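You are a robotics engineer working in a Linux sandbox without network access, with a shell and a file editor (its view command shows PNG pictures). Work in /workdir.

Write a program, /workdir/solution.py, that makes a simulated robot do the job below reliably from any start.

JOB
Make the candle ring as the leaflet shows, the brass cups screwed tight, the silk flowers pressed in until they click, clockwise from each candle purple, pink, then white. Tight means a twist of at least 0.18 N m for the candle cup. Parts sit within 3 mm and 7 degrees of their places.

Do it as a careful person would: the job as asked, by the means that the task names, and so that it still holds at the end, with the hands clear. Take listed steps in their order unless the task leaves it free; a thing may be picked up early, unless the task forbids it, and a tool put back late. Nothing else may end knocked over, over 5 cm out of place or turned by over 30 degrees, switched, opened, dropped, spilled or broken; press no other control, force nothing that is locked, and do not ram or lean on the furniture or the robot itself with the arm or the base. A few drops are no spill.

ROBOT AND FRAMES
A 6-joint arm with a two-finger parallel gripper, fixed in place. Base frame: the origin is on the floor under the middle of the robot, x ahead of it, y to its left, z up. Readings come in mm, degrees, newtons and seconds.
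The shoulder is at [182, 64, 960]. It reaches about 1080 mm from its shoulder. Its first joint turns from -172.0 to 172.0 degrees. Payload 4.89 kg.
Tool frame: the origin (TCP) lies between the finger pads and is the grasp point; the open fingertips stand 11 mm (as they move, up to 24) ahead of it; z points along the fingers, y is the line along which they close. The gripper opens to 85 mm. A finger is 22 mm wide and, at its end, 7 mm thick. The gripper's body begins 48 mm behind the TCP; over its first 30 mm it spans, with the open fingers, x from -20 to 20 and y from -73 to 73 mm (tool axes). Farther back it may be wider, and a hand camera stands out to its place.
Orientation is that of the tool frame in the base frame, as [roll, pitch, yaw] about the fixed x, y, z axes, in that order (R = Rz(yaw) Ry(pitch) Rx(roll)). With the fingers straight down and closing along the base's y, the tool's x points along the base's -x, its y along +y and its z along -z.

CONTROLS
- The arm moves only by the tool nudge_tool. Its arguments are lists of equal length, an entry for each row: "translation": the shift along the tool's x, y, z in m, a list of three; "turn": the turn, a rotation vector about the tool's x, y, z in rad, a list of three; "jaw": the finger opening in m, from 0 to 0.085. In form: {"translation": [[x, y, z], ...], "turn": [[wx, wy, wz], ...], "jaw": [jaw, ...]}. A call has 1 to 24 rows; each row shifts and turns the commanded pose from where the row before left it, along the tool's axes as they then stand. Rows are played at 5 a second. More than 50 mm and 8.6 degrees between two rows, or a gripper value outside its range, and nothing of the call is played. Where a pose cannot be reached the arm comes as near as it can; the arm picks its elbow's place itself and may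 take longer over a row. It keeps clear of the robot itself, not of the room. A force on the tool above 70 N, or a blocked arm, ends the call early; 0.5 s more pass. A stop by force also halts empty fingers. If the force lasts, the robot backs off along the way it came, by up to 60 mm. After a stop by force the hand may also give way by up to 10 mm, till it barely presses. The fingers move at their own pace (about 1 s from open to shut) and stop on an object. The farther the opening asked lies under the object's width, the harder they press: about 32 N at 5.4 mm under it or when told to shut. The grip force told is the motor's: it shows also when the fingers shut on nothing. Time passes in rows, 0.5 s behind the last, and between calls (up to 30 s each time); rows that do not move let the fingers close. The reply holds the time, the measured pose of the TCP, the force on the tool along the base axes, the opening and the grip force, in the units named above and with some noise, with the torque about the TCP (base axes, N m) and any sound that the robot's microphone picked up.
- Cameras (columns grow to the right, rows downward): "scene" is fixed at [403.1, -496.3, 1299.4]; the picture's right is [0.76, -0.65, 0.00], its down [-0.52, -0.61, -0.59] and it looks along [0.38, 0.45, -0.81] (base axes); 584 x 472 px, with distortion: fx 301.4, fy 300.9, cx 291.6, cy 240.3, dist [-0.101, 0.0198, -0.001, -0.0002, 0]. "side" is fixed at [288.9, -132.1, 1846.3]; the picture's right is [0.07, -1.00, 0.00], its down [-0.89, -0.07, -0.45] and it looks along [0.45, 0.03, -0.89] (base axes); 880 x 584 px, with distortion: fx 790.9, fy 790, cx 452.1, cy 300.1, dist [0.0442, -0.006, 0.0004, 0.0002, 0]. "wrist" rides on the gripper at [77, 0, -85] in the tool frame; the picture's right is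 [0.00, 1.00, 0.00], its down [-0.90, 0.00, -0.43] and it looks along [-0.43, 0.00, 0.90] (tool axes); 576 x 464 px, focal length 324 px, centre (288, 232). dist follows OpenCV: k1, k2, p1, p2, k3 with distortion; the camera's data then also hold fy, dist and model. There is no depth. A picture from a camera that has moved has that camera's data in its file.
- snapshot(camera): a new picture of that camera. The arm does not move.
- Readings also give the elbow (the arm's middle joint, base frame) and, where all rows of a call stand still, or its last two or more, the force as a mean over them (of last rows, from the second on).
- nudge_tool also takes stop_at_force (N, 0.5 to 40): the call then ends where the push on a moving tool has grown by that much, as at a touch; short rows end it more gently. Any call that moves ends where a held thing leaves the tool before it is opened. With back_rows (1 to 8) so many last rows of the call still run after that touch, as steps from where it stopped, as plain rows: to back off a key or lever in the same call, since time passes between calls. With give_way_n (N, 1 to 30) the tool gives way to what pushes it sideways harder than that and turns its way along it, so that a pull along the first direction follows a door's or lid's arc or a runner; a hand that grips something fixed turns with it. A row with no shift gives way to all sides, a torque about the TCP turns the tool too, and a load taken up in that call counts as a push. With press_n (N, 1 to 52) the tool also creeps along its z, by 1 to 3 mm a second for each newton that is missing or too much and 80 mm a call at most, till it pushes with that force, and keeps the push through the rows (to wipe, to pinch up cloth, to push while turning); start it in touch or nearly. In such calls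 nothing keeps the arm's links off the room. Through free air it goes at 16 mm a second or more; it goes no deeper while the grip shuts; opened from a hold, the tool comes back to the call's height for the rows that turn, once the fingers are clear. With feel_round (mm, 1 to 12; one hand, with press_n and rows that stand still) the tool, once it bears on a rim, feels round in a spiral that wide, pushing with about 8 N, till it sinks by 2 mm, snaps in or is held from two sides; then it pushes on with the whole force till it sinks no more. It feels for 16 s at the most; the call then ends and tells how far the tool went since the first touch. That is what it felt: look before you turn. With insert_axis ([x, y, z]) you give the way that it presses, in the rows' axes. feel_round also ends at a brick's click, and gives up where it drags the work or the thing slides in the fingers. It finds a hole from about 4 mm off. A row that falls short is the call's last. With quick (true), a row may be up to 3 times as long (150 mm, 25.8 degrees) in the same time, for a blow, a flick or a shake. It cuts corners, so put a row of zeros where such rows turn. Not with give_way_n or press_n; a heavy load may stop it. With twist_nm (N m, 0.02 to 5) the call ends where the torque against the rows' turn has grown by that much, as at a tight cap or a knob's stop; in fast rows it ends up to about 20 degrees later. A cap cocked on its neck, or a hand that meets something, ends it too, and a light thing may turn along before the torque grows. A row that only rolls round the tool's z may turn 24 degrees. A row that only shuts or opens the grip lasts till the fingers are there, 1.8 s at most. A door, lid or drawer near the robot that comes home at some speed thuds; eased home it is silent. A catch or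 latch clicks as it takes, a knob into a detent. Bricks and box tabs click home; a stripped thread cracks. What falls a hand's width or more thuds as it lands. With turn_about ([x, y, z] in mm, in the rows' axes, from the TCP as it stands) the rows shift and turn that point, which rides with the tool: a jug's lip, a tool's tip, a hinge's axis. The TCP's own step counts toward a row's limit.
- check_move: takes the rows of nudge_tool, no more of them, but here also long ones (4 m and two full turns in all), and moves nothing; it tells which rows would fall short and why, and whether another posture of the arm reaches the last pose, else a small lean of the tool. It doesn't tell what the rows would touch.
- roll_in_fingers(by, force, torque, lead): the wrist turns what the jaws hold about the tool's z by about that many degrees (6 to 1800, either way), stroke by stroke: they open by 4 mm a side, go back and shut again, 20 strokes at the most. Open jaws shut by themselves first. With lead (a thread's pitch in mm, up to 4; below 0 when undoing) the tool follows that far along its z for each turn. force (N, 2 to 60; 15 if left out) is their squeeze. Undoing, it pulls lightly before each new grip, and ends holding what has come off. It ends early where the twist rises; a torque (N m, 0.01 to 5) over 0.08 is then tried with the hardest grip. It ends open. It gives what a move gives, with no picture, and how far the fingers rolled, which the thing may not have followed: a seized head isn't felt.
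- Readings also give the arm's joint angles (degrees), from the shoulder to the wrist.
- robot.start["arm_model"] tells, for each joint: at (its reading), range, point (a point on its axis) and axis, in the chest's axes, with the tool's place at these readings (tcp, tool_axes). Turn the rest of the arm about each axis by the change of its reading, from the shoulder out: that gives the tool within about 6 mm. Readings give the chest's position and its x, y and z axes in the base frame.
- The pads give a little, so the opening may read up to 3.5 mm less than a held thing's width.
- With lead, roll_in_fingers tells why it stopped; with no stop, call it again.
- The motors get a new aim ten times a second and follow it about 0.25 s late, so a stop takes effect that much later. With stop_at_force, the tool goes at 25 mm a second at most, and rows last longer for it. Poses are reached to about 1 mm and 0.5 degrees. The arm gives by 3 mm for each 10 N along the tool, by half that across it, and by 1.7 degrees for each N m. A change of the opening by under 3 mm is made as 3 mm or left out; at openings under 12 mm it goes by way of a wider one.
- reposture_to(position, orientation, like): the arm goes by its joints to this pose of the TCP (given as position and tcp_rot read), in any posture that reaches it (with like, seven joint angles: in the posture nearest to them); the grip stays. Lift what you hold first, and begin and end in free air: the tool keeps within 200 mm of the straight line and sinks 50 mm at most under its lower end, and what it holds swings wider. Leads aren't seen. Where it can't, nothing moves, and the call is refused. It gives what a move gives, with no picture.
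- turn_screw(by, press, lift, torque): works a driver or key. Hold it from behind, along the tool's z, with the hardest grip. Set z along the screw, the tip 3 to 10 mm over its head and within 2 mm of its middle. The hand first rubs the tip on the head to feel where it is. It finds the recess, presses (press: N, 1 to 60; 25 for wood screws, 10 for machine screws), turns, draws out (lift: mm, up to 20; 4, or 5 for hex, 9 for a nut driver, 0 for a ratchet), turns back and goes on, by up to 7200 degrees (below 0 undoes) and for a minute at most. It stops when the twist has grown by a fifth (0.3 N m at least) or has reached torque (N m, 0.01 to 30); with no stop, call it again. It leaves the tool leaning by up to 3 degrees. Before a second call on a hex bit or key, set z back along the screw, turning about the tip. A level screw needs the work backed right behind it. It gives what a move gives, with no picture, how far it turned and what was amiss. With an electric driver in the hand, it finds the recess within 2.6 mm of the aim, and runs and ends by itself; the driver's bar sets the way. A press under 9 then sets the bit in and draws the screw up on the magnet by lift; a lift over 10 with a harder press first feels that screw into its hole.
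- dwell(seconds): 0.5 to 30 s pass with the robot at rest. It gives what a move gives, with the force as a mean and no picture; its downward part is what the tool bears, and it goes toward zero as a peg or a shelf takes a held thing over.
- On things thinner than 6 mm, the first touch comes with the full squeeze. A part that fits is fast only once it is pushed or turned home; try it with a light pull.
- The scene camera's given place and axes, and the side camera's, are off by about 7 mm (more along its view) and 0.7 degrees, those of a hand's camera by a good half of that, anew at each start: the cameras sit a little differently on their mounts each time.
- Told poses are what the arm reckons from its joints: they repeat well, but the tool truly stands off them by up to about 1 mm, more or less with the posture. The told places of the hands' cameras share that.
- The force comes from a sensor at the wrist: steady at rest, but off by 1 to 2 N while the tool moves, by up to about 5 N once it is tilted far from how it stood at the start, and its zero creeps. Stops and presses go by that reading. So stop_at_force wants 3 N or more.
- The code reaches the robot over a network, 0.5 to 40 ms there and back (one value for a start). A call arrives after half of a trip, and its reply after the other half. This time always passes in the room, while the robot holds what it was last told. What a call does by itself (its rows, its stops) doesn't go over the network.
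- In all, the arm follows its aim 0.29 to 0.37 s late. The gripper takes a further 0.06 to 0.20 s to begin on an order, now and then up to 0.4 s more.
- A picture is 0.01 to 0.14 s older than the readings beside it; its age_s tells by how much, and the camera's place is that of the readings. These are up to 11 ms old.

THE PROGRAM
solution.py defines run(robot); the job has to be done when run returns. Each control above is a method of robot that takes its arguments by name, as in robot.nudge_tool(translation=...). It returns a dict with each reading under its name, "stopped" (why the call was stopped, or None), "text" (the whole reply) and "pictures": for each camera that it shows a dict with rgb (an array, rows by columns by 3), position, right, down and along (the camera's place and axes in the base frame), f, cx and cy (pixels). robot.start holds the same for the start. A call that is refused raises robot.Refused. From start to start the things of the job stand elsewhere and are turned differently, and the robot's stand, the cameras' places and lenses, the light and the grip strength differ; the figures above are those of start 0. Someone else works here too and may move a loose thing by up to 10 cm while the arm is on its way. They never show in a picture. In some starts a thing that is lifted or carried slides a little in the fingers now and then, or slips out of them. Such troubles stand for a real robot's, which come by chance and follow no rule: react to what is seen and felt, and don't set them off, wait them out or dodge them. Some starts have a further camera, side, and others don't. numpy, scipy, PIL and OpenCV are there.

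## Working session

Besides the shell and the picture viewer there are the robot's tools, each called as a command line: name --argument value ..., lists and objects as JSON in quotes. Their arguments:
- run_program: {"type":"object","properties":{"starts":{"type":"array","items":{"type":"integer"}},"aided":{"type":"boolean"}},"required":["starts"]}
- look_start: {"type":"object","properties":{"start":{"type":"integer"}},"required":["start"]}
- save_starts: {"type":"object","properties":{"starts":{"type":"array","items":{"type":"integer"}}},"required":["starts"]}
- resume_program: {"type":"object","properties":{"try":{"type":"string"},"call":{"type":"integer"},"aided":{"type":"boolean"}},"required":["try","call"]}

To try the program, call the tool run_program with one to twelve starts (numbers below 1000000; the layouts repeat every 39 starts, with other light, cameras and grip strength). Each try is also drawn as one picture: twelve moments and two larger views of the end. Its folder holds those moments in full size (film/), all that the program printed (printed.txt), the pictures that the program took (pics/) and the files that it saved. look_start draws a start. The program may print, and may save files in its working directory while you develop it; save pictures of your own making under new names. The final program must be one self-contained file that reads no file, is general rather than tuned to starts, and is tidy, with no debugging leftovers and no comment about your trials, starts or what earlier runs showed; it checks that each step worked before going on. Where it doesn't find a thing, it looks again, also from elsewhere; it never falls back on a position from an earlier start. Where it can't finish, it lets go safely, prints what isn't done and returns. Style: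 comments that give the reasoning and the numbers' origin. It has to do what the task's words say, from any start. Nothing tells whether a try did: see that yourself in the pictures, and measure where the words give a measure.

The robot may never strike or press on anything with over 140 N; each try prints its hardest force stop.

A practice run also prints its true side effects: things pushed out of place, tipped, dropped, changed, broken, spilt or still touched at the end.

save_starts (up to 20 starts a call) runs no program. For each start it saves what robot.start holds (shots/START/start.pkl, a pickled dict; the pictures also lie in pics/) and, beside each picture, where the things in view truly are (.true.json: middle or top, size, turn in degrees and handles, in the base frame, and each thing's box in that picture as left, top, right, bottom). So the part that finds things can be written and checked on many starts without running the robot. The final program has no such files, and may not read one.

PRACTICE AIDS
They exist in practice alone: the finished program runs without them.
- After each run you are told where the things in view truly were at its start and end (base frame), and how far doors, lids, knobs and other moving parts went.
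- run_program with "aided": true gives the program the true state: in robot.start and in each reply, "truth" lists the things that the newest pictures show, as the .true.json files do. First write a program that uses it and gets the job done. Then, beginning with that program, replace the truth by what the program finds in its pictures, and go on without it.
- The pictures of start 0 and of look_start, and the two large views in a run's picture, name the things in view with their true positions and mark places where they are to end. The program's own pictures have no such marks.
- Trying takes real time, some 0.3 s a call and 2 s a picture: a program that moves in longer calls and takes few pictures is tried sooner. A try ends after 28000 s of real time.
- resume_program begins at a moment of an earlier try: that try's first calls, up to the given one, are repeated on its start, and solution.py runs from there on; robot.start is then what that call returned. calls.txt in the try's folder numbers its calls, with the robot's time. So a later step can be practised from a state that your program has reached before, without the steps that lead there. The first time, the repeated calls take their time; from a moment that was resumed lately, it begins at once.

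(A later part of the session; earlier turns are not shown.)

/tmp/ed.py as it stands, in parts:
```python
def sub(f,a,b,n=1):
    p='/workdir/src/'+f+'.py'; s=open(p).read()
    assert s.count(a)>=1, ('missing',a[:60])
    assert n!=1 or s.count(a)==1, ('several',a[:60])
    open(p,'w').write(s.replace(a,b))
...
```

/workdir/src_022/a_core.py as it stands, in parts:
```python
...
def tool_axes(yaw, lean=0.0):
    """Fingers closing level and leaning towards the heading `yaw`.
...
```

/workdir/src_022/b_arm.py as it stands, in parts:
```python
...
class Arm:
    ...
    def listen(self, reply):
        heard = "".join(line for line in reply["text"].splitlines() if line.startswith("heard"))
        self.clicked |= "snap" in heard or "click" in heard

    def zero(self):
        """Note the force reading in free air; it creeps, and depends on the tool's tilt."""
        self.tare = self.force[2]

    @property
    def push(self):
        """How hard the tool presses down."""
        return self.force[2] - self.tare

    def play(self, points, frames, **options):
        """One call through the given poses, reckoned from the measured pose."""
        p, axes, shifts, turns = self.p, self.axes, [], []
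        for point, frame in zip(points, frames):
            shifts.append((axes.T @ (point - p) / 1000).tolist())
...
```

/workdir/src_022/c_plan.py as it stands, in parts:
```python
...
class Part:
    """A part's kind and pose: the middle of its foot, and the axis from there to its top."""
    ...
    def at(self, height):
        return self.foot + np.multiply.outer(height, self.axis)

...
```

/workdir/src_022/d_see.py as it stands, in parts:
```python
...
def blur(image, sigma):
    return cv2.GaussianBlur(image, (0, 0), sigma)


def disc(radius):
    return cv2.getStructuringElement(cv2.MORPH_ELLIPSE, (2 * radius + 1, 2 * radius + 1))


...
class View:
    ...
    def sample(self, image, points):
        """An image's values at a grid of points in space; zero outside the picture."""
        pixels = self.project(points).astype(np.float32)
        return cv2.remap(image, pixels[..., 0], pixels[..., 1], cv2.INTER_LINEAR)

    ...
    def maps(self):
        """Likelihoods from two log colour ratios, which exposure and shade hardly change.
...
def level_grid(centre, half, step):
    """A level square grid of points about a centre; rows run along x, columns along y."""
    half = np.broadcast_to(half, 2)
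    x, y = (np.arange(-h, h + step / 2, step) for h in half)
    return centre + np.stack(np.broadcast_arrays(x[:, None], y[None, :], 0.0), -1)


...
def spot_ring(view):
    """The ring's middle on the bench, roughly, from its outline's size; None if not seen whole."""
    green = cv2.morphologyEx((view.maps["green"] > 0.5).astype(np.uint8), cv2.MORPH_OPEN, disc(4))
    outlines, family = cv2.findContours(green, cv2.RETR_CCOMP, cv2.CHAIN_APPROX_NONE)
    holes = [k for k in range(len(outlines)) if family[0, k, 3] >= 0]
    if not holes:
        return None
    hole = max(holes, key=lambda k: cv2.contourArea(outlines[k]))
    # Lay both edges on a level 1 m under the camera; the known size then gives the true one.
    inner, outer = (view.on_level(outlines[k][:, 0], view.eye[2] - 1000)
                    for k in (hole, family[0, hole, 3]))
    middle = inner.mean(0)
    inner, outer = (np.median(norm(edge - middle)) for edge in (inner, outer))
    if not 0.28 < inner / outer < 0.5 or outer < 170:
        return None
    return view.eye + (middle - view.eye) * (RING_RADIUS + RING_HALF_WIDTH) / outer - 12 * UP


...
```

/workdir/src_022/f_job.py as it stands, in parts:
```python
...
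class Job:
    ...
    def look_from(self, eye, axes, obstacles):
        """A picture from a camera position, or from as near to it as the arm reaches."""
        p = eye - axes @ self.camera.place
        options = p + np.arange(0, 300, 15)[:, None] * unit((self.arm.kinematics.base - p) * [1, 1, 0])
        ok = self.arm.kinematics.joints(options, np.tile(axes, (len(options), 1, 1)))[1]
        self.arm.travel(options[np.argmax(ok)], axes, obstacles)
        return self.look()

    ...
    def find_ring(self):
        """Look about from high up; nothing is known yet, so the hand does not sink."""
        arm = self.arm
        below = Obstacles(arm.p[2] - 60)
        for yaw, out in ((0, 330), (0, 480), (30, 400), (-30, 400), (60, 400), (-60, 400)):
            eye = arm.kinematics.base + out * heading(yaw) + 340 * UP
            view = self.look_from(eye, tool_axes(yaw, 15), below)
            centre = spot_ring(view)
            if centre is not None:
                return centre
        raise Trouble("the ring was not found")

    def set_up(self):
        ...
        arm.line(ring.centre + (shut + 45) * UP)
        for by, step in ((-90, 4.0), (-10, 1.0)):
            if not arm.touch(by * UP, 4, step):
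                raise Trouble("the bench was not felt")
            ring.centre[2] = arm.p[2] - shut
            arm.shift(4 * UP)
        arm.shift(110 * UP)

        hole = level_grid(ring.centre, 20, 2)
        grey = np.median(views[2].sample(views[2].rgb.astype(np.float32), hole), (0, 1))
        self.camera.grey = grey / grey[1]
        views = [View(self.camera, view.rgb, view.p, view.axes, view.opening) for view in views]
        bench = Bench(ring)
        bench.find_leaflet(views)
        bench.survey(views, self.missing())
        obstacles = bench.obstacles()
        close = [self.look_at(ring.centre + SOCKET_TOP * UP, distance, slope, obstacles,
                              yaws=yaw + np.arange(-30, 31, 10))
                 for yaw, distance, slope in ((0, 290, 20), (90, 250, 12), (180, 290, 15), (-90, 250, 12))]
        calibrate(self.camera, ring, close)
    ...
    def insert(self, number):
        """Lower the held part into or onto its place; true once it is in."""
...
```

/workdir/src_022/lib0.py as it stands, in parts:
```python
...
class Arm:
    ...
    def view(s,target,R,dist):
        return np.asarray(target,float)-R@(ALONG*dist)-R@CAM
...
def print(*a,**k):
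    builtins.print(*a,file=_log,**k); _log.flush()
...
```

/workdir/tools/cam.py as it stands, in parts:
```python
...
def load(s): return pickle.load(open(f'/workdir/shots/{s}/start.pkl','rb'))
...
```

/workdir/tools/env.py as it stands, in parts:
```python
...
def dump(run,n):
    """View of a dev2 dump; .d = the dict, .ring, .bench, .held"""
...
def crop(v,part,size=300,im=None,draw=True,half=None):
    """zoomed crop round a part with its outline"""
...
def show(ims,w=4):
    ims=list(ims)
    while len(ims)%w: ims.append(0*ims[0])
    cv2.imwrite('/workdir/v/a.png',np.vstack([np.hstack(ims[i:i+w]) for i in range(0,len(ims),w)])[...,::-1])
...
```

```bash
cd /workdir && cat src/dev2.py src/dev3.py tools/env.py tools/sum.sh tools/lg.sh tools/ed.py
```

```text
# ======================================================== development only
import pickle, builtins, time as _t, traceback
_log=open('log.txt','w'); _J=[]
def print(*a,**k):
    if a and isinstance(a[0],str) and a[0].startswith(('Looking','Stopped','Not fitted','The candle')): builtins.print(*a)
    builtins.print(('%6.1f'%_J[0].arm.reply['clock']) if _J else '',*a,file=_log,**k); _log.flush()
np.set_printoptions(precision=1,suppress=True,linewidth=200)
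def _f(x):
    if isinstance(x,Part): return '<%s %s t%.1f y%.0f>'%(x.kind,x.foot,x.tilt,bearing(x.axis))
    if isinstance(x,Grasp): return '<G sl%.0f w%.0f>'%(np.degrees(np.arctan2(-x.part.axis[0],-x.part.axis[2])),x.width)
    if isinstance(x,Stance): return '<S %.1f %s z%s>'%(x.room,x.p,x.axes[:,2])
    if isinstance(x,View): return 'V%s'%getattr(x,'n','')
    if isinstance(x,(tuple,list,set)): return '('+' '.join(_f(y) for y in list(x)[:6])+')'
    if isinstance(x,np.ndarray): return np.array2string(x,precision=2) if x.size<7 else '[..]'
    if isinstance(x,(float,np.floating)): return '%.2f'%x
    return str(x) if isinstance(x,(str,int,bool,np.bool_,type(None))) else ''
def _trace(cls,name,extra=None,when=None):
    old=getattr(cls,name)
    def new(self,*a,**k):
        t=_t.process_time()
        try: r=old(self,*a,**k)
        except Trouble as e:
            print(' !',name,_f(a),e); raise
        if when is None or when(self,*a,**k): print(name,_f(a),'->',_f(r),extra(self) if extra else '','[%.1fs]'%(_t.process_time()-t) if _t.process_time()-t>1.5 else '')
        return r
    setattr(cls,name,new)
_STD={'clock','position','tcp_rot','ft_force','moment','width','grip_force','joint angles','elbow',"joints allow a turn about the tool's z of",'chest position','chest axes','truth','pictures','mean force'}
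def _arm(a): return '%s F%s M%s w%.1f %s'%(a.p,a.reply['ft_force'],a.reply['moment'],a.width,[l[:260].split('; the commanded')[0] for l in a.reply['text'].split('\n') if l.split(':')[0] not in _STD])
_look=Job.look; _n=[0]
def _look2(self):
    v=_look(self); _n[0]+=1; v.n=_n[0]; c=self.camera
    pickle.dump(dict(png=cv2.imencode('.png',v.rgb)[1],p=v.p,axes=v.axes,width=v.opening,place=c.place,frame=c.frame,grey=c.grey,
        held=None if self.held is None else (self.held.kind,self.held.foot,self.held.axis),plumb=self.plumb,by=[f.name for f in traceback.extract_stack()[-6:-1]],todo=self.todo[:1],
        ring=None if self.ring is None else (self.ring.centre.copy(),self.ring.yaw,{k:list(x) for k,x in self.ring.fitted.items()}),
        bench=None if self.bench is None else ([(p.kind,p.foot,p.axis) for p in self.bench.parts],self.bench.holders,self.bench.leaflet,self.bench.extent)),open('v%03d.pkl'%v.n,'wb'))
    return v
Job.look=_look2
_init=Job.__init__
def _init2(self,robot): _init(self,robot); _J.append(self)
Job.__init__=_init2
for n in ('fit_part','put_down','feel_length','insert','press_home','screw_tight','recover','hover'): _trace(Job,n)
_trace(Job,'pick',lambda j:'w%.1f held %s'%(j.arm.width,_f(j.held)))
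_trace(Job,'gauge',lambda j:'V%d held %s ax %s'%(_n[0],j.held.foot,j.held.axis*57.3))
_trace(Job,'set_up',lambda j:'ring %s %.2f mount %s'%(j.ring.centre,j.ring.yaw,j.camera.place))
_fit=Bench.fit
def _fit2(self,*a,**k):
    m,p=_fit(self,*a,**k); p.m=m.mean(); return m,p
Bench.fit=_fit2
_trace(Bench,'survey',lambda b:'V%d '%_n[0]+' '.join('%.2f%s'%(p.m,_f(p)) for p in sorted(b.parts,key=lambda p:p.kind))+' holders %s leaflet %s'%([(h[0][:2].round().tolist(),(2*h[2]).round().tolist()) for h in b.holders],b.leaflet is not None),when=lambda b,*a:b is _J[0].bench)
_trace(Job,'gauge_collar',lambda j:'V%d held %s'%(_n[0],j.held.foot)); _trace(Rosette,'rise'); _trace(Job,'inspect',lambda j:'V%d'%_n[0])
_trace(Job,'in_place',lambda j:'V%d'%_n[0])
_trace(Bench,'fit',when=lambda b,*a,**k:'halvings' not in k); _trace(Bench,'recentre')
_trace(Ring,'track',lambda r:'%s %.2f'%(r.centre[:2],r.yaw)); _trace(Ring,'follow'); _trace(Planner,'regrasp')
_trace(Arm,'touch',_arm,when=lambda a,*x:a.reply['stopped'] or a.load is not None); _trace(Arm,'feel_for_hole',_arm); _trace(Arm,'unload',_arm)
_take=Arm.take
def _take2(self,reply):
    r=_take(self,reply)
    if _J and ('rolled' in reply['text'] or 'heard' in reply['text'] or (reply['stopped'] and 'as much as was asked' not in reply['stopped'])): print('   reply',_arm(self))
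    return r
Arm.take=_take2
_play2=Arm.play
def _play2b(self,points,frames,**o):
    q0=self.q.copy(); r=_play2(self,points,frames,**o)
    if not r['stopped'] and not o and norm(self.p-points[-1])>10:
        print('SHORT from q',q0,'to q',self.q,'wanted',self.kinematics.joints(np.array(points[-1]),np.array(frames[-1])),points[-1],'rows',len(points),_arm(self),r['text'][-600:].replace('\n',' | '))
        if globals().get('SHORTSTOP'): raise SystemExit
    return r
Arm.play=_play2b

# ---- practice harness: lets go of the carried part at random, to exercise the recovery
_D=dict(left=None,count={},rng=None,travel=False)
def _truth(job,kind):
    name=dict(collar='collar',cup='cup',candle='dinner',pink='rose',purple='chrys',white='carn')[kind]
    return [t.get('centre') for t in (job.arm.reply.get('truth') or []) if name in t['name']]
_pick=Job.pick
def _pick3(self,part,grasp):
    _D['left']=None
    _pick(self,part,grasp)
    if _D['rng'] is None: _D['rng']=np.random.default_rng(int(abs(self.ring.centre[0]*1000))+SEED)
    key=self.todo[0]
    if part.kind in DROP and _D['count'].get(key,0)<MOST and _D['rng'].random()<CHANCE:
        _D['left']=int(_D['rng'].integers(2,ROWS)); _D['count'][key]=_D['count'].get(key,0)+1
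Job.pick=_pick3
_travel=Arm.travel
def _travel3(self,*a,**k):
    _D['travel']=True
    try: return _travel(self,*a,**k)
    finally: _D['travel']=False
Arm.travel=_travel3
_play=Arm.play
def _play3(self,points,frames,**o):
    if self.load is None or not _D['travel'] or _D['left'] is None: return _play(self,points,frames,**o)
    k=_D['left']
    if k>len(points) and len(points)>=20:
        _D['left']-=len(points); return _play(self,points,frames,**o)
    if k>len(points) and _D['rng'].random()<0.5:
        _D['left']-=len(points); return _play(self,points,frames,**o)
    k=min(k,len(points)); _D['left']=None
    p,axes,shifts,turns=self.p,self.axes,[],[]
    for point,frame in list(zip(points,frames))[:k+2][:24]:
        shifts.append((axes.T@(point-p)/1000).tolist()); turns.append(Rotation.from_matrix(axes.T@frame).as_rotvec().tolist()); p,axes=point,frame
    wide=min(85,self.width+16)/1000
    self.take(self.robot.nudge_tool(translation=shifts,turn=turns,jaw=[0 if i<k-1 else wide for i in range(len(shifts))]))
    self.jaw=wide*1000; _play(self,[self.p]*4,[self.axes]*4)
    print('DROPPED',_J[0].held.kind,'at',self.p); self.jaw=0.0
    r=_play(self,[self.p]*2,[self.axes]*2); r['stopped']='forced drop'; return r
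Arm.play=_play3
_fp=Job.fit_part
def _fp3(self,kind,number):
    if kind==STOP: raise SystemExit
    if FLIP and kind=='collar' and not _D.get(('flipped',number)):
        _D['flipped',number]=True
        bench,pl=self.bench,self.planner
        part=self.inspect(min([p for p in bench.parts if p.kind=='collar'],key=lambda p:norm(p.foot)))
        others=bench.obstacles(part); best=(-99,)
        for g in [hub_grasp(s) for s in both_ways((45,54))]:
            take=pl.stance(g.part,part,g.opening,others).room
            for spot in bench.stations(others,part.middle):
                for yaw in range(0,360,30):
                    rest=part.resting(spot,tilted(108,yaw)); st=pl.stance(g.part,rest,g.opening,others)
                    m=min(take,st.room,20)-20*abs(st.axes[2,1])
                    if m>best[0]: best=(m,g,rest)
        print('FLIP',_f(best))
        if best[0]>1:
            self.pick(part,best[1]); _D['left']=None; new=self.inspect(self.put_down(best[2])); rest=[p for p in bench.parts if p.kind=='collar' and p is not new]
            _fetch=Job.fetch
            def only(self,kind,number):
                Job.fetch=_fetch; old=planner_direct=self.planner.direct
                def d(part,t,o):
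                    if part in rest: return (-np.inf,None)
                    if part is new: return (20,None)
                    return old(part,t,o)
                self.planner.direct=d
                try: return _fetch(self,kind,number)
                finally: del self.planner.direct
            Job.fetch=only
    return _fp(self,kind,number)
Job.fit_part=_fp3
_run=run
def run(robot):
    try: _run(robot)
    except SystemExit: _J[0].arm.shift(60*UP); print('The candle test is over')
import sys,os; sys.path.insert(0,'/workdir/tools')
from data import *
exec(compile(''.join(open(f'/workdir/src/{n}.py').read() for n in ('a_core','b_arm','c_plan','d_see','e_find')),'all','exec'))
def camera_of(d):
    v=d['views'][0]; c=Camera(v['cam'],v['p'],v['axes']); c.place=d['place']; return c
def views_of(d,c,*tags): return [View(c,v['rgb'],v['p'],v['axes'],v['width']) for v in d['views'] if v['tag'] in tags or not tags]
def view_pkl(f,c=None):
    p=pickle.load(open(f,'rb')); c=c or Camera(p,p['tcp'],p['R']); return View(c,p['rgb'],p['tcp'],p['R'],p['width'])
COL=dict(green=(0,200,0),brass=(255,220,0),wood=(130,80,30),wax=(0,200,255),pink=(255,90,150),purple=(130,0,220),white=(255,255,255))
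def classes(v):
    im=sum(v.maps[k][...,None]*np.array(c) for k,c in COL.items()); im[v.clear==0]=v.rgb[v.clear==0]*1.5+[40,0,0]
    return im

NAME=dict(collar='collar',cup='cup',candle='dinner',pink='rose',purple='chrys')
def setup(d):
    c=camera_of(d); T=[t for t in d['truth'] if 'ring' in t['name']][0]; r=Ring(np.array(T['centre'],float)-[0,0,21])
    v=views_of(d,c,'ring')[0]; g=np.mean([v.sample(v.rgb.astype(np.float32),level_grid(r.centre,25,2)).mean((0,1)) for v in views_of(d,c,'ring')],0); c.grey=g/g[1]
    calibrate(c,r,views_of(d,c,'ring')); return c,r

def dump(run,n):
    """View of a dev2 dump; .d = the dict, .ring, .bench, .held"""
    d=pickle.load(open(f'/workdir/runs/{run}/v{n:03d}.pkl','rb'))
    c=Camera.__new__(Camera); c.focal=np.array([324.5,324.5]); c.centre=np.array([288.,232.]); 
    if 'focal' in d: c.focal,c.centre=d['focal'],d['centre']
    c.place,c.frame,c.grey=d['place'],d['frame'],d['grey']
    v=View(c,cv2.imdecode(d['png'],1),d['p'],d['axes'],d['width']); v.d=d; v.n=n
    v.held=None if d['held'] is None else Part(*d['held'])
    v.ring=v.bench=None
    if d['ring'] is not None:
        v.ring=Ring(d['ring'][0]); v.ring.yaw=d['ring'][1]; v.ring.fitted=d['ring'][2]
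    if d['bench'] is not None:
        b=v.bench=Bench(v.ring); b.parts=[Part(*p) for p in d['bench'][0]]; b.holders,b.leaflet,b.extent=d['bench'][1:4]
    return v
def crop(v,part,size=300,im=None,draw=True,half=None):
    """zoomed crop round a part with its outline"""
    im=(v.rgb if im is None else im).clip(0,255).astype(np.uint8)
    c=v.project(part.at(part.length/2)); r=half or max(part.length,60)*0.75*v.camera.focal[0]/max((part.middle-v.eye)@(v.axes@v.camera.frame)[:,2],20)
    s=size/2/r; M=np.array([[s,0,size/2-s*c[0]],[0,s,size/2-s*c[1]]])
    out=cv2.warpAffine(im,M,(size,size),flags=cv2.INTER_CUBIC)
    if draw:
        circle=heading(np.arange(0,360,10)); F=np.array([*square_to(part.axis),part.axis])
        for m,piece in PIECES[part.kind]:
            pts=np.vstack([r_*circle+h*UP for h,r_ in piece])@F+part.foot
            px=v.project(pts)@M[:,:2].T+M[:,2]
            cv2.polylines(out,[cv2.convexHull((px*8).round().astype(np.int32))],True,(0,255,255),1,cv2.LINE_AA,3)
    cv2.putText(out,str(getattr(v,'n','')),(3,14),0,0.5,(255,0,0),1)
    return out

def ccrop(v,part,size=300,half=55,im=None):
    """crop with a collar's dish and hub drawn"""
    im=(v.rgb*1.3 if im is None else im).clip(0,255).astype(np.uint8)
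    c=v.project(part.middle); r=half*v.camera.focal[0]/max((part.middle-v.eye)@(v.axes@v.camera.frame)[:,2],20)
    s=size/2/r; M=np.array([[s,0,size/2-s*c[0]],[0,s,size/2-s*c[1]]])
    out=cv2.warpAffine(im,M,(size,size),flags=cv2.INTER_CUBIC)
    circle=heading(np.arange(0,360,10)); F=np.array([*square_to(part.axis),part.axis])
    for h,r_,col in ((12,11,(255,0,0)),(0,11,(0,100,255)),(6.7,37,(0,255,255))):
        px=v.project((r_*circle+h*UP)@F+part.foot)@M[:,:2].T+M[:,2]
        cv2.polylines(out,[(px*8).round().astype(np.int32)],True,col,1,cv2.LINE_AA,3)
    cv2.putText(out,str(getattr(v,'n','')),(3,14),0,0.5,(255,0,0),1)
    return out
def show(ims,w=4):
    ims=list(ims)
    while len(ims)%w: ims.append(0*ims[0])
    cv2.imwrite('/workdir/v/a.png',np.vstack([np.hstack(ims[i:i+w]) for i in range(0,len(ims),w)])[...,::-1])
np.set_printoptions(precision=2,suppress=True,linewidth=200)
#!/bin/bash
# sum.sh RUNPREFIX : anomalies per start
for d in /workdir/runs/$1_start*; do echo "== $(basename $d)"; grep -E "Looking|Stopped|Not fitted|press_home|insert.*False|feel_length|rolled.*stopped|thud|crack|screw_tight.*False" $d/log.txt | grep -v -E "unload|  ! " | sed -E 's/ -> None//; s/reply.*w[0-9.]+ //; s/, .strokes.*/]/; s/fingers rolled/r/; s/Looking again: //; s/; the commanded pose is now the measured one//; s/a move was cut short: stopped in row [0-9]+: //' | cut -c1-110 | tr -s ' ' | tr '\n' ';'; echo; done
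#!/bin/bash
# lg.sh RUN T0 T1 : log lines between two times, compacted
awk -v a=$2 -v b=$3 '$1+0>=a && $1+0<=b' /workdir/runs/$1/log.txt | grep -v -E "^ *[0-9.]+ (unload|Looking)" | sed -E 's/ M\[[^]]*\]//; s/stopped in row ([0-9]+): the force on the tool changed by as much as was asked/S\1/; s/-> None//; s/the tool went since the first touch/went/; s/holders.*//; s/; the commanded pose is now the measured one//' | tr -s ' ' | cut -c1-${4:-230}
def sub(f,a,b,n=1):
    p='/workdir/src/'+f+'.py'; s=open(p).read()
    assert s.count(a)>=1, ('missing',a[:60])
    assert n!=1 or s.count(a)==1, ('several',a[:60])
    open(p,'w').write(s.replace(a,b))
def between(f,a,b,new):
    p='/workdir/src/'+f+'.py'; s=open(p).read()
    i=s.index(a); j=s.index(b,i) if b else len(s)
    open(p,'w').write(s[:i]+new+s[j:])
```

```bash
cd /workdir && ls runs | tail -20; ls runs/023_start76 | head -30; cat runs/023_start76/log.txt | head -20; cat tools/data.py | head -40
```

```text
019_start46
019_start48
019_start56
020_start46
021_start43
022_start43
022_start48
022_start56
023_start39
023_start49
023_start52
023_start70
023_start71
023_start72
023_start73
023_start74
023_start75
023_start76
023_start77
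023_start80
calls.txt
film
film.png
log.txt
pics
printed.txt
solution.py
v001.pkl
v002.pkl
v003.pkl
v004.pkl
v005.pkl
v006.pkl
v007.pkl
v008.pkl
v009.pkl
v010.pkl
v011.pkl
v012.pkl
v013.pkl
v014.pkl
v015.pkl
v016.pkl
v017.pkl
v018.pkl
  23.0  ! set_up () the ring was not found
  23.0 Looking again: the ring was not found.
  24.8 recover () -> None  
  57.4  ! set_up () the ring was not found
  57.4 Looking again: the ring was not found.
  59.3 recover () -> None  
  90.5  ! set_up () the ring was not found
  90.5 Looking again: the ring was not found.
  92.4 recover () -> None  
  92.4 Stopped: a step failed 3 times.
  93.5 Not fitted: collar at place 0, collar at place 4, collar at place 8, cup at place 0, cup at place 4, cup at place 8, pink at place 2, pink at place 6, pink at place 10, purple at place 1, purple at place 5, purple at place 9, white at place 3, white at place 7, white at place 11, candle at place 0, candle at place 4, candle at place 8
import pickle,glob,numpy as np,cv2
np.set_printoptions(precision=2,suppress=True,linewidth=200)
FILES=sorted(glob.glob('/workdir/runs/011_start*/data.pkl'),key=lambda f:int(f.split('start')[1].split('/')[0]))
def each():
    for f in FILES: yield int(f.split('start')[1].split('/')[0]),pickle.load(open(f,'rb'))
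def proj(d,v,X):
    c=(np.asarray(X,float)-(v['p']+v['axes']@d['place']))@(v['axes']@d['frame'])
    return 324.5*c[...,:2]/c[...,2:]+[288,232]
def grid(ims,cols,out='/workdir/v/a.png'):
    ims=[np.clip(i,0,255).astype(np.uint8) for i in ims]; ims=[np.dstack([i]*3) if i.ndim==2 else i for i in ims]
    h=max(i.shape[0] for i in ims); w=max(i.shape[1] for i in ims)
    ims=[cv2.copyMakeBorder(i,0,h-i.shape[0],0,w-i.shape[1],0) for i in ims]
    while len(ims)%cols: ims.append(ims[0]*0)
    cv2.imwrite(out,np.vstack([np.hstack(ims[i:i+cols]) for i in range(0,len(ims),cols)])[:,:,::-1])
```

```bash
cd /workdir && cat > /tmp/a.py <<'E'
exec(open('/workdir/tools/env.py').read())
ims=[]
for run in ('023_start76','023_start80'):
    for n in (1,2,3,4):
        v=dump(run,n); med=np.median(v.rgb[v.clear>0],0); print(run,n,med,med/med[1],v.eye)
        ims.append(cv2.resize(v.rgb,(384,309)))
show(ims,4)
E
python /tmp/a.py
```

```text
023_start76 1 [148. 131. 118.] [1.13 1.   0.9 ] [ 390.17    0.65 1300.06]
023_start76 2 [146. 130. 118.] [1.12 1.   0.91] [ 540.28   -0.45 1299.03]
023_start76 3 [162. 144. 128.] [1.12 1.   0.89] [ 406.84  200.87 1299.86]
023_start76 4 [141. 124. 112.] [1.14 1.   0.9 ] [ 405.06 -200.54 1300.76]
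023_start80 1 [154. 138. 130.] [1.12 1.   0.94] [ 389.95    0.14 1300.09]
023_start80 2 [154. 140. 132.] [1.1  1.   0.94] [ 540.55    0.76 1299.79]
023_start80 3 [163. 147. 137.] [1.11 1.   0.93] [ 405.19  198.9  1300.33]
023_start80 4 [148. 133. 125.] [1.11 1.   0.94] [ 406.23 -200.25 1298.29]
```

View /workdir/v/a.png

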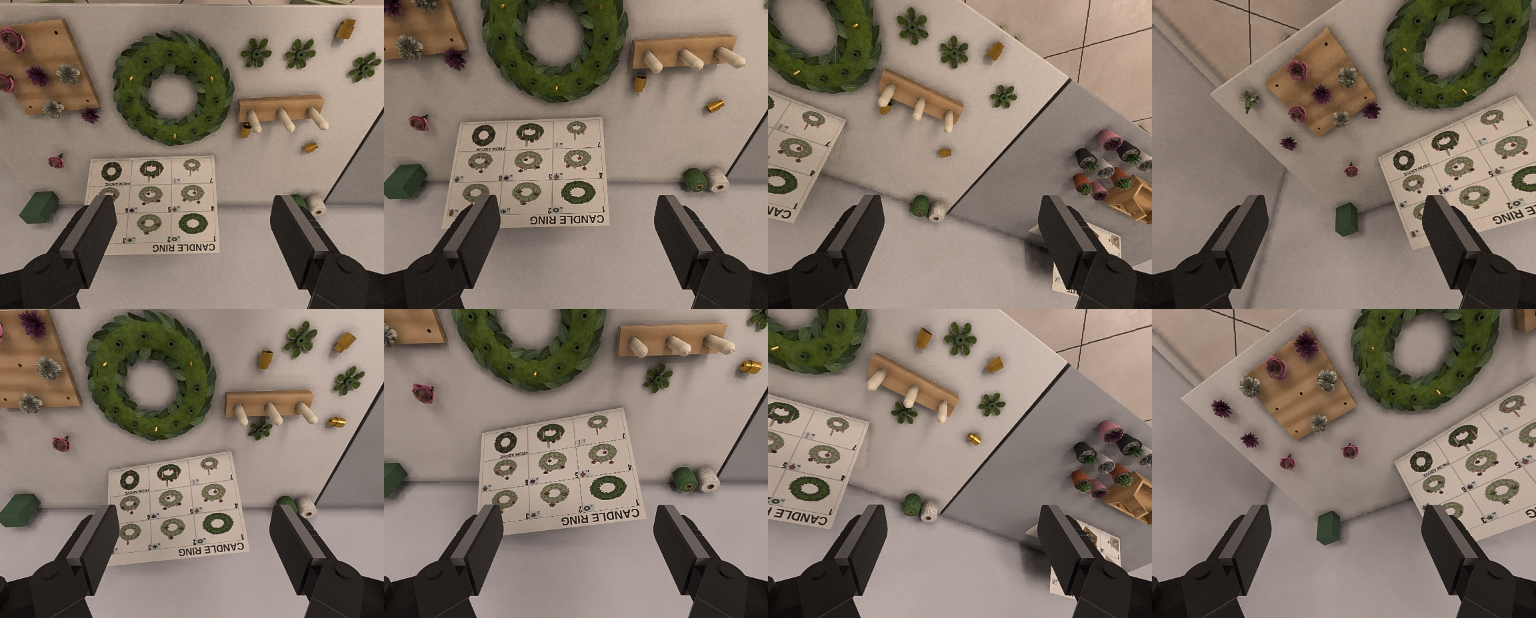

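```bash
cd /workdir && cat > /tmp/e.py <<'E'
import sys; sys.path.insert(0,'/workdir/tools')
from ed import *
sub('d_see','''    @property
    def sight(self):''','''    def balance(self, pixels):
        """Take the middle colour of some pixels for grey."""
        grey = np.median(np.reshape(pixels, (-1, 3)), 0) + 0.5
        self.grey = grey / grey[1]

    @property
    def sight(self):''')
sub('d_see','''    green = cv2.morphologyEx((view.maps["green"] > 0.5).astype(np.uint8), cv2.MORPH_OPEN, disc(4))
''','''    green = cv2.morphologyEx((view.maps["green"] > 0.4).astype(np.uint8), cv2.MORPH_CLOSE, disc(1))
    green = cv2.morphologyEx(green, cv2.MORPH_OPEN, disc(4))
''')
sub('d_see','''0.28 < inner / outer < 0.5 or''','''0.28 < inner / outer < 0.58 or''')
sub('f_job','''((0, 330), (0, 480), (30, 400), (-30, 400), (60, 400), (-60, 400)):''','''((0, 330), (0, 480), (30, 400), (-30, 400), (0, 220), (60, 400), (-60, 400)):''')
sub('f_job','''            view = self.look_from(eye, tool_axes(yaw, 15), below)
''','''            view = self.look_from(eye, tool_axes(yaw, 10), below)
            self.camera.balance(view.rgb[view.clear > 0])    # most of it is bench and wall
''')
sub('f_job','''        hole = level_grid(ring.centre, 20, 2)
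        grey = np.median(views[2].sample(views[2].rgb.astype(np.float32), hole), (0, 1))
        self.camera.grey = grey / grey[1]
''','''        self.camera.balance(views[2].sample(views[2].rgb.astype(np.float32), level_grid(ring.centre, 20, 2)))
''')
E
python /tmp/e.py; cat > /tmp/a.py <<'E'
exec(open('/workdir/tools/env.py').read())
import glob,os
for d in sorted(glob.glob('/workdir/runs/023_*')+glob.glob('/workdir/runs/015_*')+glob.glob('/workdir/runs/014_*')):
    run=os.path.basename(d)
    v=dump(run,1); v.camera.balance(v.rgb[v.clear>0]); g=v.camera.grey
    c=spot_ring(v)
    try:
        w=dump(run,16); 
        print(run,g,w.camera.grey,c, None if c is None else c-w.ring.centre)
    except Exception as e: print(run,g,c)
E
python /tmp/a.py
```

```text
014_start39 [0.96 1.   1.01] [0.95 1.   1.02] [759.26 -59.12 733.02] [ 2.82 -4.32 -6.18]
014_start46 [1.02 1.   0.95] [0.99 1.   0.97] [802.5   45.91 731.1 ] [ 6.16  5.39 -8.49]
014_start50 [1.06 1.   0.93] [1.05 1.   0.93] [ 740.45 -173.86  728.91] [  3.46 -12.25 -10.89]
014_start62 [1.   1.   0.94] [0.98 1.   0.96] [785.18 -94.42 737.41] [-6.18 -3.31 -2.39]
015_start40 [1.01 1.   0.97] [1.   1.   0.98] [ 732.7  -125.13  737.49] [-1.06 -9.36 -1.81]
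015_start42 [1.03 1.   0.96] [1.02 1.   0.96] [770.24 -19.9  742.39] [  4.01 -13.11   2.69]
015_start43 [1.01 1.   0.93] [1.01 1.   0.93] [717.84 -68.62 733.49] [ -2.26 -11.6   -6.51]
015_start44 [1.01 1.   0.95] [1.01 1.   0.95] [ 658.11 -120.41  742.52] [  2.38 -10.06   3.12]
015_start45 [1.01 1.   0.95] [1.01 1.   0.95] [ 659.38 -104.98  739.35] [ 2.5  -1.94 -0.94]
015_start47 [0.99 1.   0.98] [0.99 1.   0.99] [734.59 -24.33 736.26] [-1.69 -8.55 -3.14]
015_start48 [1.02 1.   0.96] [1.02 1.   0.96] [649.56  58.98 739.47] [-4.14 -4.4  -0.03]
015_start49 [1.04 1.   0.94] [1.03 1.   0.94] [ 705.87 -104.11  727.5 ] [  3.4   -4.03 -12.2 ]
015_start51 [1.08 1.   0.91] [1.05 1.   0.91] [710.06  48.31 730.18] [ 7.08 -1.37 -9.22]
015_start52 [1.04 1.   0.96] [1.03 1.   0.96] [635.2  -60.81 737.35] [-3.32 -7.06 -1.95]
015_start56 [0.99 1.   0.99] [0.98 1.   0.99] [699.82  43.42 737.78] [-2.92 -6.49 -1.82]
015_start69 [1.05 1.   0.9 ] [1.03 1.   0.91] [801.27 -16.81 737.13] [ -1.76 -18.12  -2.67]
023_start39 [0.96 1.   1.01] [0.95 1.   1.02] [759.69 -60.12 732.65] [ 3.23 -5.2  -6.55]
023_start49 [1.04 1.   0.94] [1.03 1.   0.94] [ 707.85 -104.65  725.9 ] [  5.32  -4.6  -13.7 ]
023_start52 [1.04 1.   0.96] [1.03 1.   0.96] [635.4  -60.54 738.65] [-3.26 -6.73 -0.65]
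023_start70 [1.01 1.   0.97] [0.99 1.   0.96] [606.71 -16.42 742.1 ] [ -2.13 -13.85   2.01]
023_start71 [1.03 1.   0.96] [1.01 1.   0.96] [ 649.74 -107.96  734.69] [-2.17 -8.44 -4.41]
023_start72 [1.01 1.   0.94] [1.01 1.   0.93] [595.07 -13.44 744.42] [ -7.21 -13.97   4.82]
023_start73 [1.04 1.   0.95] [1.03 1.   0.95] [ 702.95 -114.32  733.91] [-0.82 -8.47 -6.19]
023_start74 [1.06 1.   0.93] [1.05 1.   0.93] [698.44 -66.82 742.44] [-0.31 -6.44  2.94]
023_start75 [0.99 1.   0.97] [0.99 1.   0.96] [582.97 -61.94 741.29] [-1.59 -6.08  1.89]
023_start76 [1.13 1.   0.9 ] [651.6  -59.95 739.71]
023_start77 [1.1 1.  0.9] [1.09 1.   0.9 ] [624.07   0.66 733.05] [ 1.4  -4.02 -5.75]
023_start80 [1.12 1.   0.94] [ 593.86 -110.73  738.8 ]
```

```bash
cd /workdir; grep -n -E "candle|Looking" runs/023_start74/log.txt | grep -v "^.*survey" | tail -40 | cut -c1-220; grep survey runs/023_start74/log.txt | tail -6 | cut -c1-330
```

```text
270:1434.6 pick (<candle [687.8 187.2 747.5] t0.0 y0> <G sl0 w21>) -> None w20.9 held <candle [  0.3  -0.  114.6] t180.0 y90> 
271:1437.4 track (V116 <candle [695.6 -56.8 929.9] t20.0 y-90>) -> True [697.  -60.3] -1.75 
273:1439.5 hover (<candle [811.9 -63.8 787.5] t0.0 y0> 54.00 ) -> <S 122.4 [812.1 -64.4 902.1] z[ 0.  0. -1.]>  
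274:1439.5 track (V117 <candle [812.1 -64.2 841.6] t0.3 y124>) -> True [697.6 -61. ] -2.21 
279:1451.0 in_place (((candle 0))) -> ((candle 0)) V118 
280:1451.0 fit_part (candle 0) -> None  
281:1459.6 fit (candle [686.28 266.67 807.5 ] (V119 V120)) -> ([0.74 0.56] <candle [686.3 266.2 747.5] t0.0 y0>)  
282:1459.6 inspect (<candle [686.3 266.7 747.5] t0.0 y0>) -> <candle [686.3 266.2 747.5] t0.0 y0> V120 
283:1463.3 recentre (<candle [686.3 266.2 747.5] t0.0 y0> (V121)) -> ([0.66] <candle [686.  266.7 747.5] t0.0 y0>)  
284:1474.7 pick (<candle [686.3 266.2 747.5] t0.0 y0> <G sl0 w21>) -> None w20.9 held <candle [  0.4   0.3 114.9] t179.6 y-124> 
285:1477.9 track (V122 <candle [697.3 -59.1 927.7] t20.4 y-76>) -> True [697.  -60.4] -1.75 
287:1479.8 hover (<candle [ 636.4 -158.2  787.5] t0.0 y0> 54.00 ) -> <S 111.3 [ 636.8 -159.8  902.5] z[-0. -0. -1.]>  
288:1479.8 track (V123 <candle [ 635.4 -158.5  841.9] t0.3 y15>) -> True [696.9 -61.4] -1.40 
293:1495.4 in_place (((candle 4))) -> ((candle 4)) V124 
294:1495.4 fit_part (candle 4) -> None  
295:1505.0 fit (candle [684.28 347.17 807.5 ] (V125 V126)) -> ([0.68 0.56] <candle [683.8 347.2 747.5] t0.0 y0>)  
296:1505.0 inspect (<candle [684.3 347.2 747.5] t0.0 y0>) -> <candle [683.8 347.2 747.5] t0.0 y0> V126 
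297:1508.7 recentre (<candle [683.8 347.2 747.5] t0.0 y0> (V127)) -> ([-0.07] <candle [683.5 347.2 747.5] t0.0 y0>)  
298:1508.7  ! pick (<candle [683.8 347.2 747.5] t0.0 y0> <G sl0 w21>) the candle is not where it was
299:1508.7  ! fit_part (candle 8) the candle is not where it was
300:1508.7 Looking again: the candle is not where it was.
306:1550.6  ! fit_part (candle 8) no candle was found
307:1550.6 Looking again: no candle was found.
313:1595.9  ! fit_part (candle 8) no candle was found
314:1595.9 Looking again: no candle was found.
319:1628.5 fit (candle [683.73 347.83 807.5 ] (V163 V164)) -> ([0.22 0.68] <candle [683.7 347.3 747.5] t0.0 y0>)  
320:1628.5  ! inspect (<candle [683.7 347.8 747.5] t0.0 y0>) the candle is not where it was
321:1628.5  ! fit_part (candle 8) the candle is not where it was
322:1628.5 Looking again: the candle is not where it was.
327:1658.6 fit (candle [683.11 347.47 807.5 ] (V172 V173)) -> ([0.77 0.67] <candle [684.1 348.  747.5] t0.0 y0>)  
328:1658.6 inspect (<candle [683.1 347.5 747.5] t0.0 y0>) -> <candle [684.1 348.  747.5] t0.0 y0> V173 
329:1664.2 recentre (<candle [684.1 348.  747.5] t0.0 y0> (V174)) -> ([0.68] <candle [683.9 347.5 747.5] t0.0 y0>)  
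330:1677.7 pick (<candle [684.1 348.  747.5] t0.0 y0> <G sl0 w21>) -> None w20.9 held <candle [ -0.2   0.2 114.6] t179.6 y-27> 
331:1681.3 track (V175 <candle [696.8 -59.6 930.2] t19.4 y-45>) -> True [696.5 -61.1] -1.87 
333:1683.5 hover (<candle [642.3  40.3 787.5] t0.0 y0> 54.00 ) -> <S 110.8 [642.6  40.1 902.1] z[-0.  0. -1.]>  
334:1683.5 track (V176 <candle [641.2  41.6 841.1] t0.2 y-56>) -> True [697.2 -60.1] -1.70 
339:1695.1 in_place (((candle 8))) -> ((candle 8)) V177 
340:1695.1 fit_part (candle 8) -> None  
341:1695.1 in_place (((candle 0) (candle 4) (candle 8))) -> ((candle 8) (candle 4) (candle 0)) V178 
342:1696.3 The candle ring is complete.
1529.2 survey ((V128 V129 V130 V131 V132 V133) ) -> False V134  holders [([654.0, -355.0], [215.0, 214.0]), ([680.0, 266.0], [70.0, 223.0])] leaflet True 
1550.6 survey ((V128 V129 V130 V131 V132 V133) ) -> False V141  holders [([655.0, -355.0], [215.0, 212.0]), ([683.0, 266.0], [64.0, 223.0])] leaflet True [2.6s]
1574.4 survey ((V142 V143 V144 V145 V146 V147) ) -> False V148  holders [([654.0, -356.0], [212.0, 214.0]), ([680.0, 267.0], [70.0, 223.0])] leaflet True 
1595.9 survey ((V142 V143 V144 V145 V146 V147) ) -> False V155  holders [([655.0, -356.0], [212.0, 212.0]), ([683.0, 267.0], [64.0, 223.0])] leaflet True [2.4s]
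1619.4 survey ((V156 V157 V158 V159 V160 V161) ) -> True V162 0.34<candle [683.7 347.8 747.5] t0.0 y0> holders [([654.0, -356.0], [212.0, 214.0]), ([680.0, 267.0], [70.0, 223.0])] leaflet True 
1649.4 survey ((V165 V166 V167 V168 V169 V170) ) -> True V171 0.52<candle [683.1 347.5 747.5] t0.0 y0> holders [([655.0, -356.0], [212.0, 212.0]), ([684.0, 267.0], [62.0, 223.0])] leaflet True 
```

```bash
cd /workdir && cat > /tmp/a.py <<'E'
exec(open('/workdir/tools/env.py').read())
P=Part('candle',[683.8,347.3,747.5]); ims=[];ms=[]
for n in (125,127,131,132,163,164):
    v=dump('023_start74',n); ims.append(crop(v,P,250,draw=False)); ms.append(crop(v,P,250,im=np.dstack([v.maps['wax']*255]*3)))
    px=v.sample(blur(v.rgb/v.camera.grey,0.8).astype(np.float32),P.at(np.linspace(40,115,8))[None])[0]
    r,g,b=np.log(px+6).T; print(n,'red',r-g,'yel',(r+g)/2-b,'g',px[:,1].round())
show(ims+ms,6)
E
python /tmp/a.py
```

```text
125 red [0.08 0.08 0.07 0.07 0.06 0.06 0.03 0.04] yel [0.21 0.18 0.17 0.17 0.16 0.15 0.12 0.12] g [126. 132. 138. 137. 137. 135. 127. 127.]
127 red [-0.04 -0.05 -0.05 -0.05 -0.05 -0.05 -0.05 -0.04] yel [0.07 0.06 0.07 0.06 0.06 0.   0.01 0.03] g [253. 254. 255. 254. 254. 254. 254. 244.]
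131 red [0. 0. 0. 0. 0. 0. 0. 0.] yel [0. 0. 0. 0. 0. 0. 0. 0.] g [0. 0. 0. 0. 0. 0. 0. 0.]
132 red [0. 0. 0. 0. 0. 0. 0. 0.] yel [0. 0. 0. 0. 0. 0. 0. 0.] g [0. 0. 0. 0. 0. 0. 0. 0.]
163 red [ 0.04  0.03  0.04  0.03  0.03  0.03 -0.04 -0.02] yel [0.14 0.12 0.12 0.11 0.11 0.1  0.04 0.05] g [215. 219. 221. 224. 226. 229. 252. 247.]
164 red [0.09 0.07 0.07 0.07 0.06 0.05 0.03 0.04] yel [0.19 0.19 0.17 0.17 0.16 0.15 0.12 0.12] g [136. 142. 148. 144. 145. 145. 138. 137.]
```

View /workdir/v/a.png

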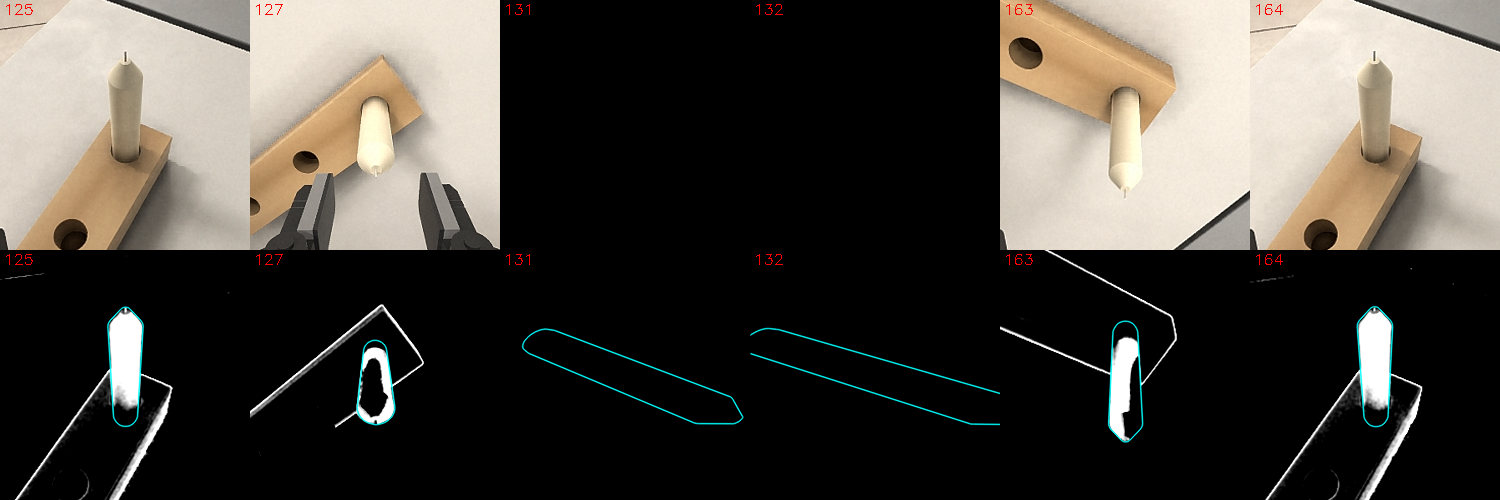

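```bash
cd /workdir && cat > /tmp/a.py <<'E'
exec(open('/workdir/tools/env.py').read())
import glob,os
R=[]
for d in sorted(glob.glob('/workdir/runs/023_*')+glob.glob('/workdir/runs/015_*')+glob.glob('/workdir/runs/014_*')):
    run=os.path.basename(d); best=[]
    for f in sorted(glob.glob(d+'/v*.pkl'))[::2]:
        n=int(f[-7:-4]); im=cv2.imdecode(pickle.load(open(f,'rb'))['png'],1)
        best.append(((im.max(-1)>=250).mean(),n,np.percentile(im[...,1],75)))
    best.sort(reverse=True); b=np.array(best); print(run,'top clip %.3f V%d'%best[0][:2],'median %.4f'%np.median(b[:,0]),'p75 max %.0f med %.0f'%(b[:,2].max(),np.median(b[:,2]))); R.append((best[0][0],run,best[0][1]))
R.sort(reverse=True); ims=[]
for _,run,n in R[:8]:
    v=dump(run,n); im=v.rgb.copy(); im[v.rgb.max(-1)>=250]=(255,0,0); im[v.rgb[...,1]>=250]=(0,0,255); ims.append(cv2.resize(im,(384,309)))
show(ims,4)
E
python /tmp/a.py
```

```text
014_start39 top clip 0.000 V93 median 0.0000 p75 max 168 med 134
014_start46 top clip 0.018 V127 median 0.0000 p75 max 221 med 173
014_start50 top clip 0.000 V37 median 0.0000 p75 max 182 med 134
014_start62 top clip 0.006 V83 median 0.0000 p75 max 203 med 167
015_start40 top clip 0.001 V31 median 0.0000 p75 max 180 med 145
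015_start42 top clip 0.000 V31 median 0.0000 p75 max 175 med 148
015_start43 top clip 0.001 V23 median 0.0000 p75 max 179 med 140
015_start44 top clip 0.001 V41 median 0.0000 p75 max 192 med 159
015_start45 top clip 0.001 V27 median 0.0000 p75 max 177 med 139
015_start47 top clip 0.002 V19 median 0.0000 p75 max 183 med 152
015_start48 top clip 0.004 V83 median 0.0000 p75 max 204 med 164
015_start49 top clip 0.001 V19 median 0.0000 p75 max 168 med 148
015_start51 top clip 0.001 V45 median 0.0000 p75 max 194 med 155
015_start52 top clip 0.002 V73 median 0.0000 p75 max 179 med 154
015_start56 top clip 0.002 V29 median 0.0000 p75 max 196 med 148
015_start69 top clip 0.001 V41 median 0.0000 p75 max 172 med 149
023_start39 top clip 0.000 V15 median 0.0000 p75 max 171 med 139
023_start49 top clip 0.001 V19 median 0.0000 p75 max 177 med 150
023_start52 top clip 0.002 V29 median 0.0000 p75 max 194 med 148
023_start70 top clip 0.045 V143 median 0.0000 p75 max 190 med 144
023_start71 top clip 0.002 V31 median 0.0000 p75 max 197 med 154
023_start72 top clip 0.003 V73 median 0.0000 p75 max 182 med 145
023_start73 top clip 0.001 V13 median 0.0000 p75 max 196 med 148
023_start74 top clip 0.132 V57 median 0.0019 p75 max 228 med 185
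023_start75 top clip 0.000 V67 median 0.0000 p75 max 167 med 129
023_start76 top clip 0.002 V17 median 0.0001 p75 max 180 med 157
023_start77 top clip 0.001 V37 median 0.0000 p75 max 169 med 134
023_start80 top clip 0.000 V17 median 0.0002 p75 max 167 med 157
```

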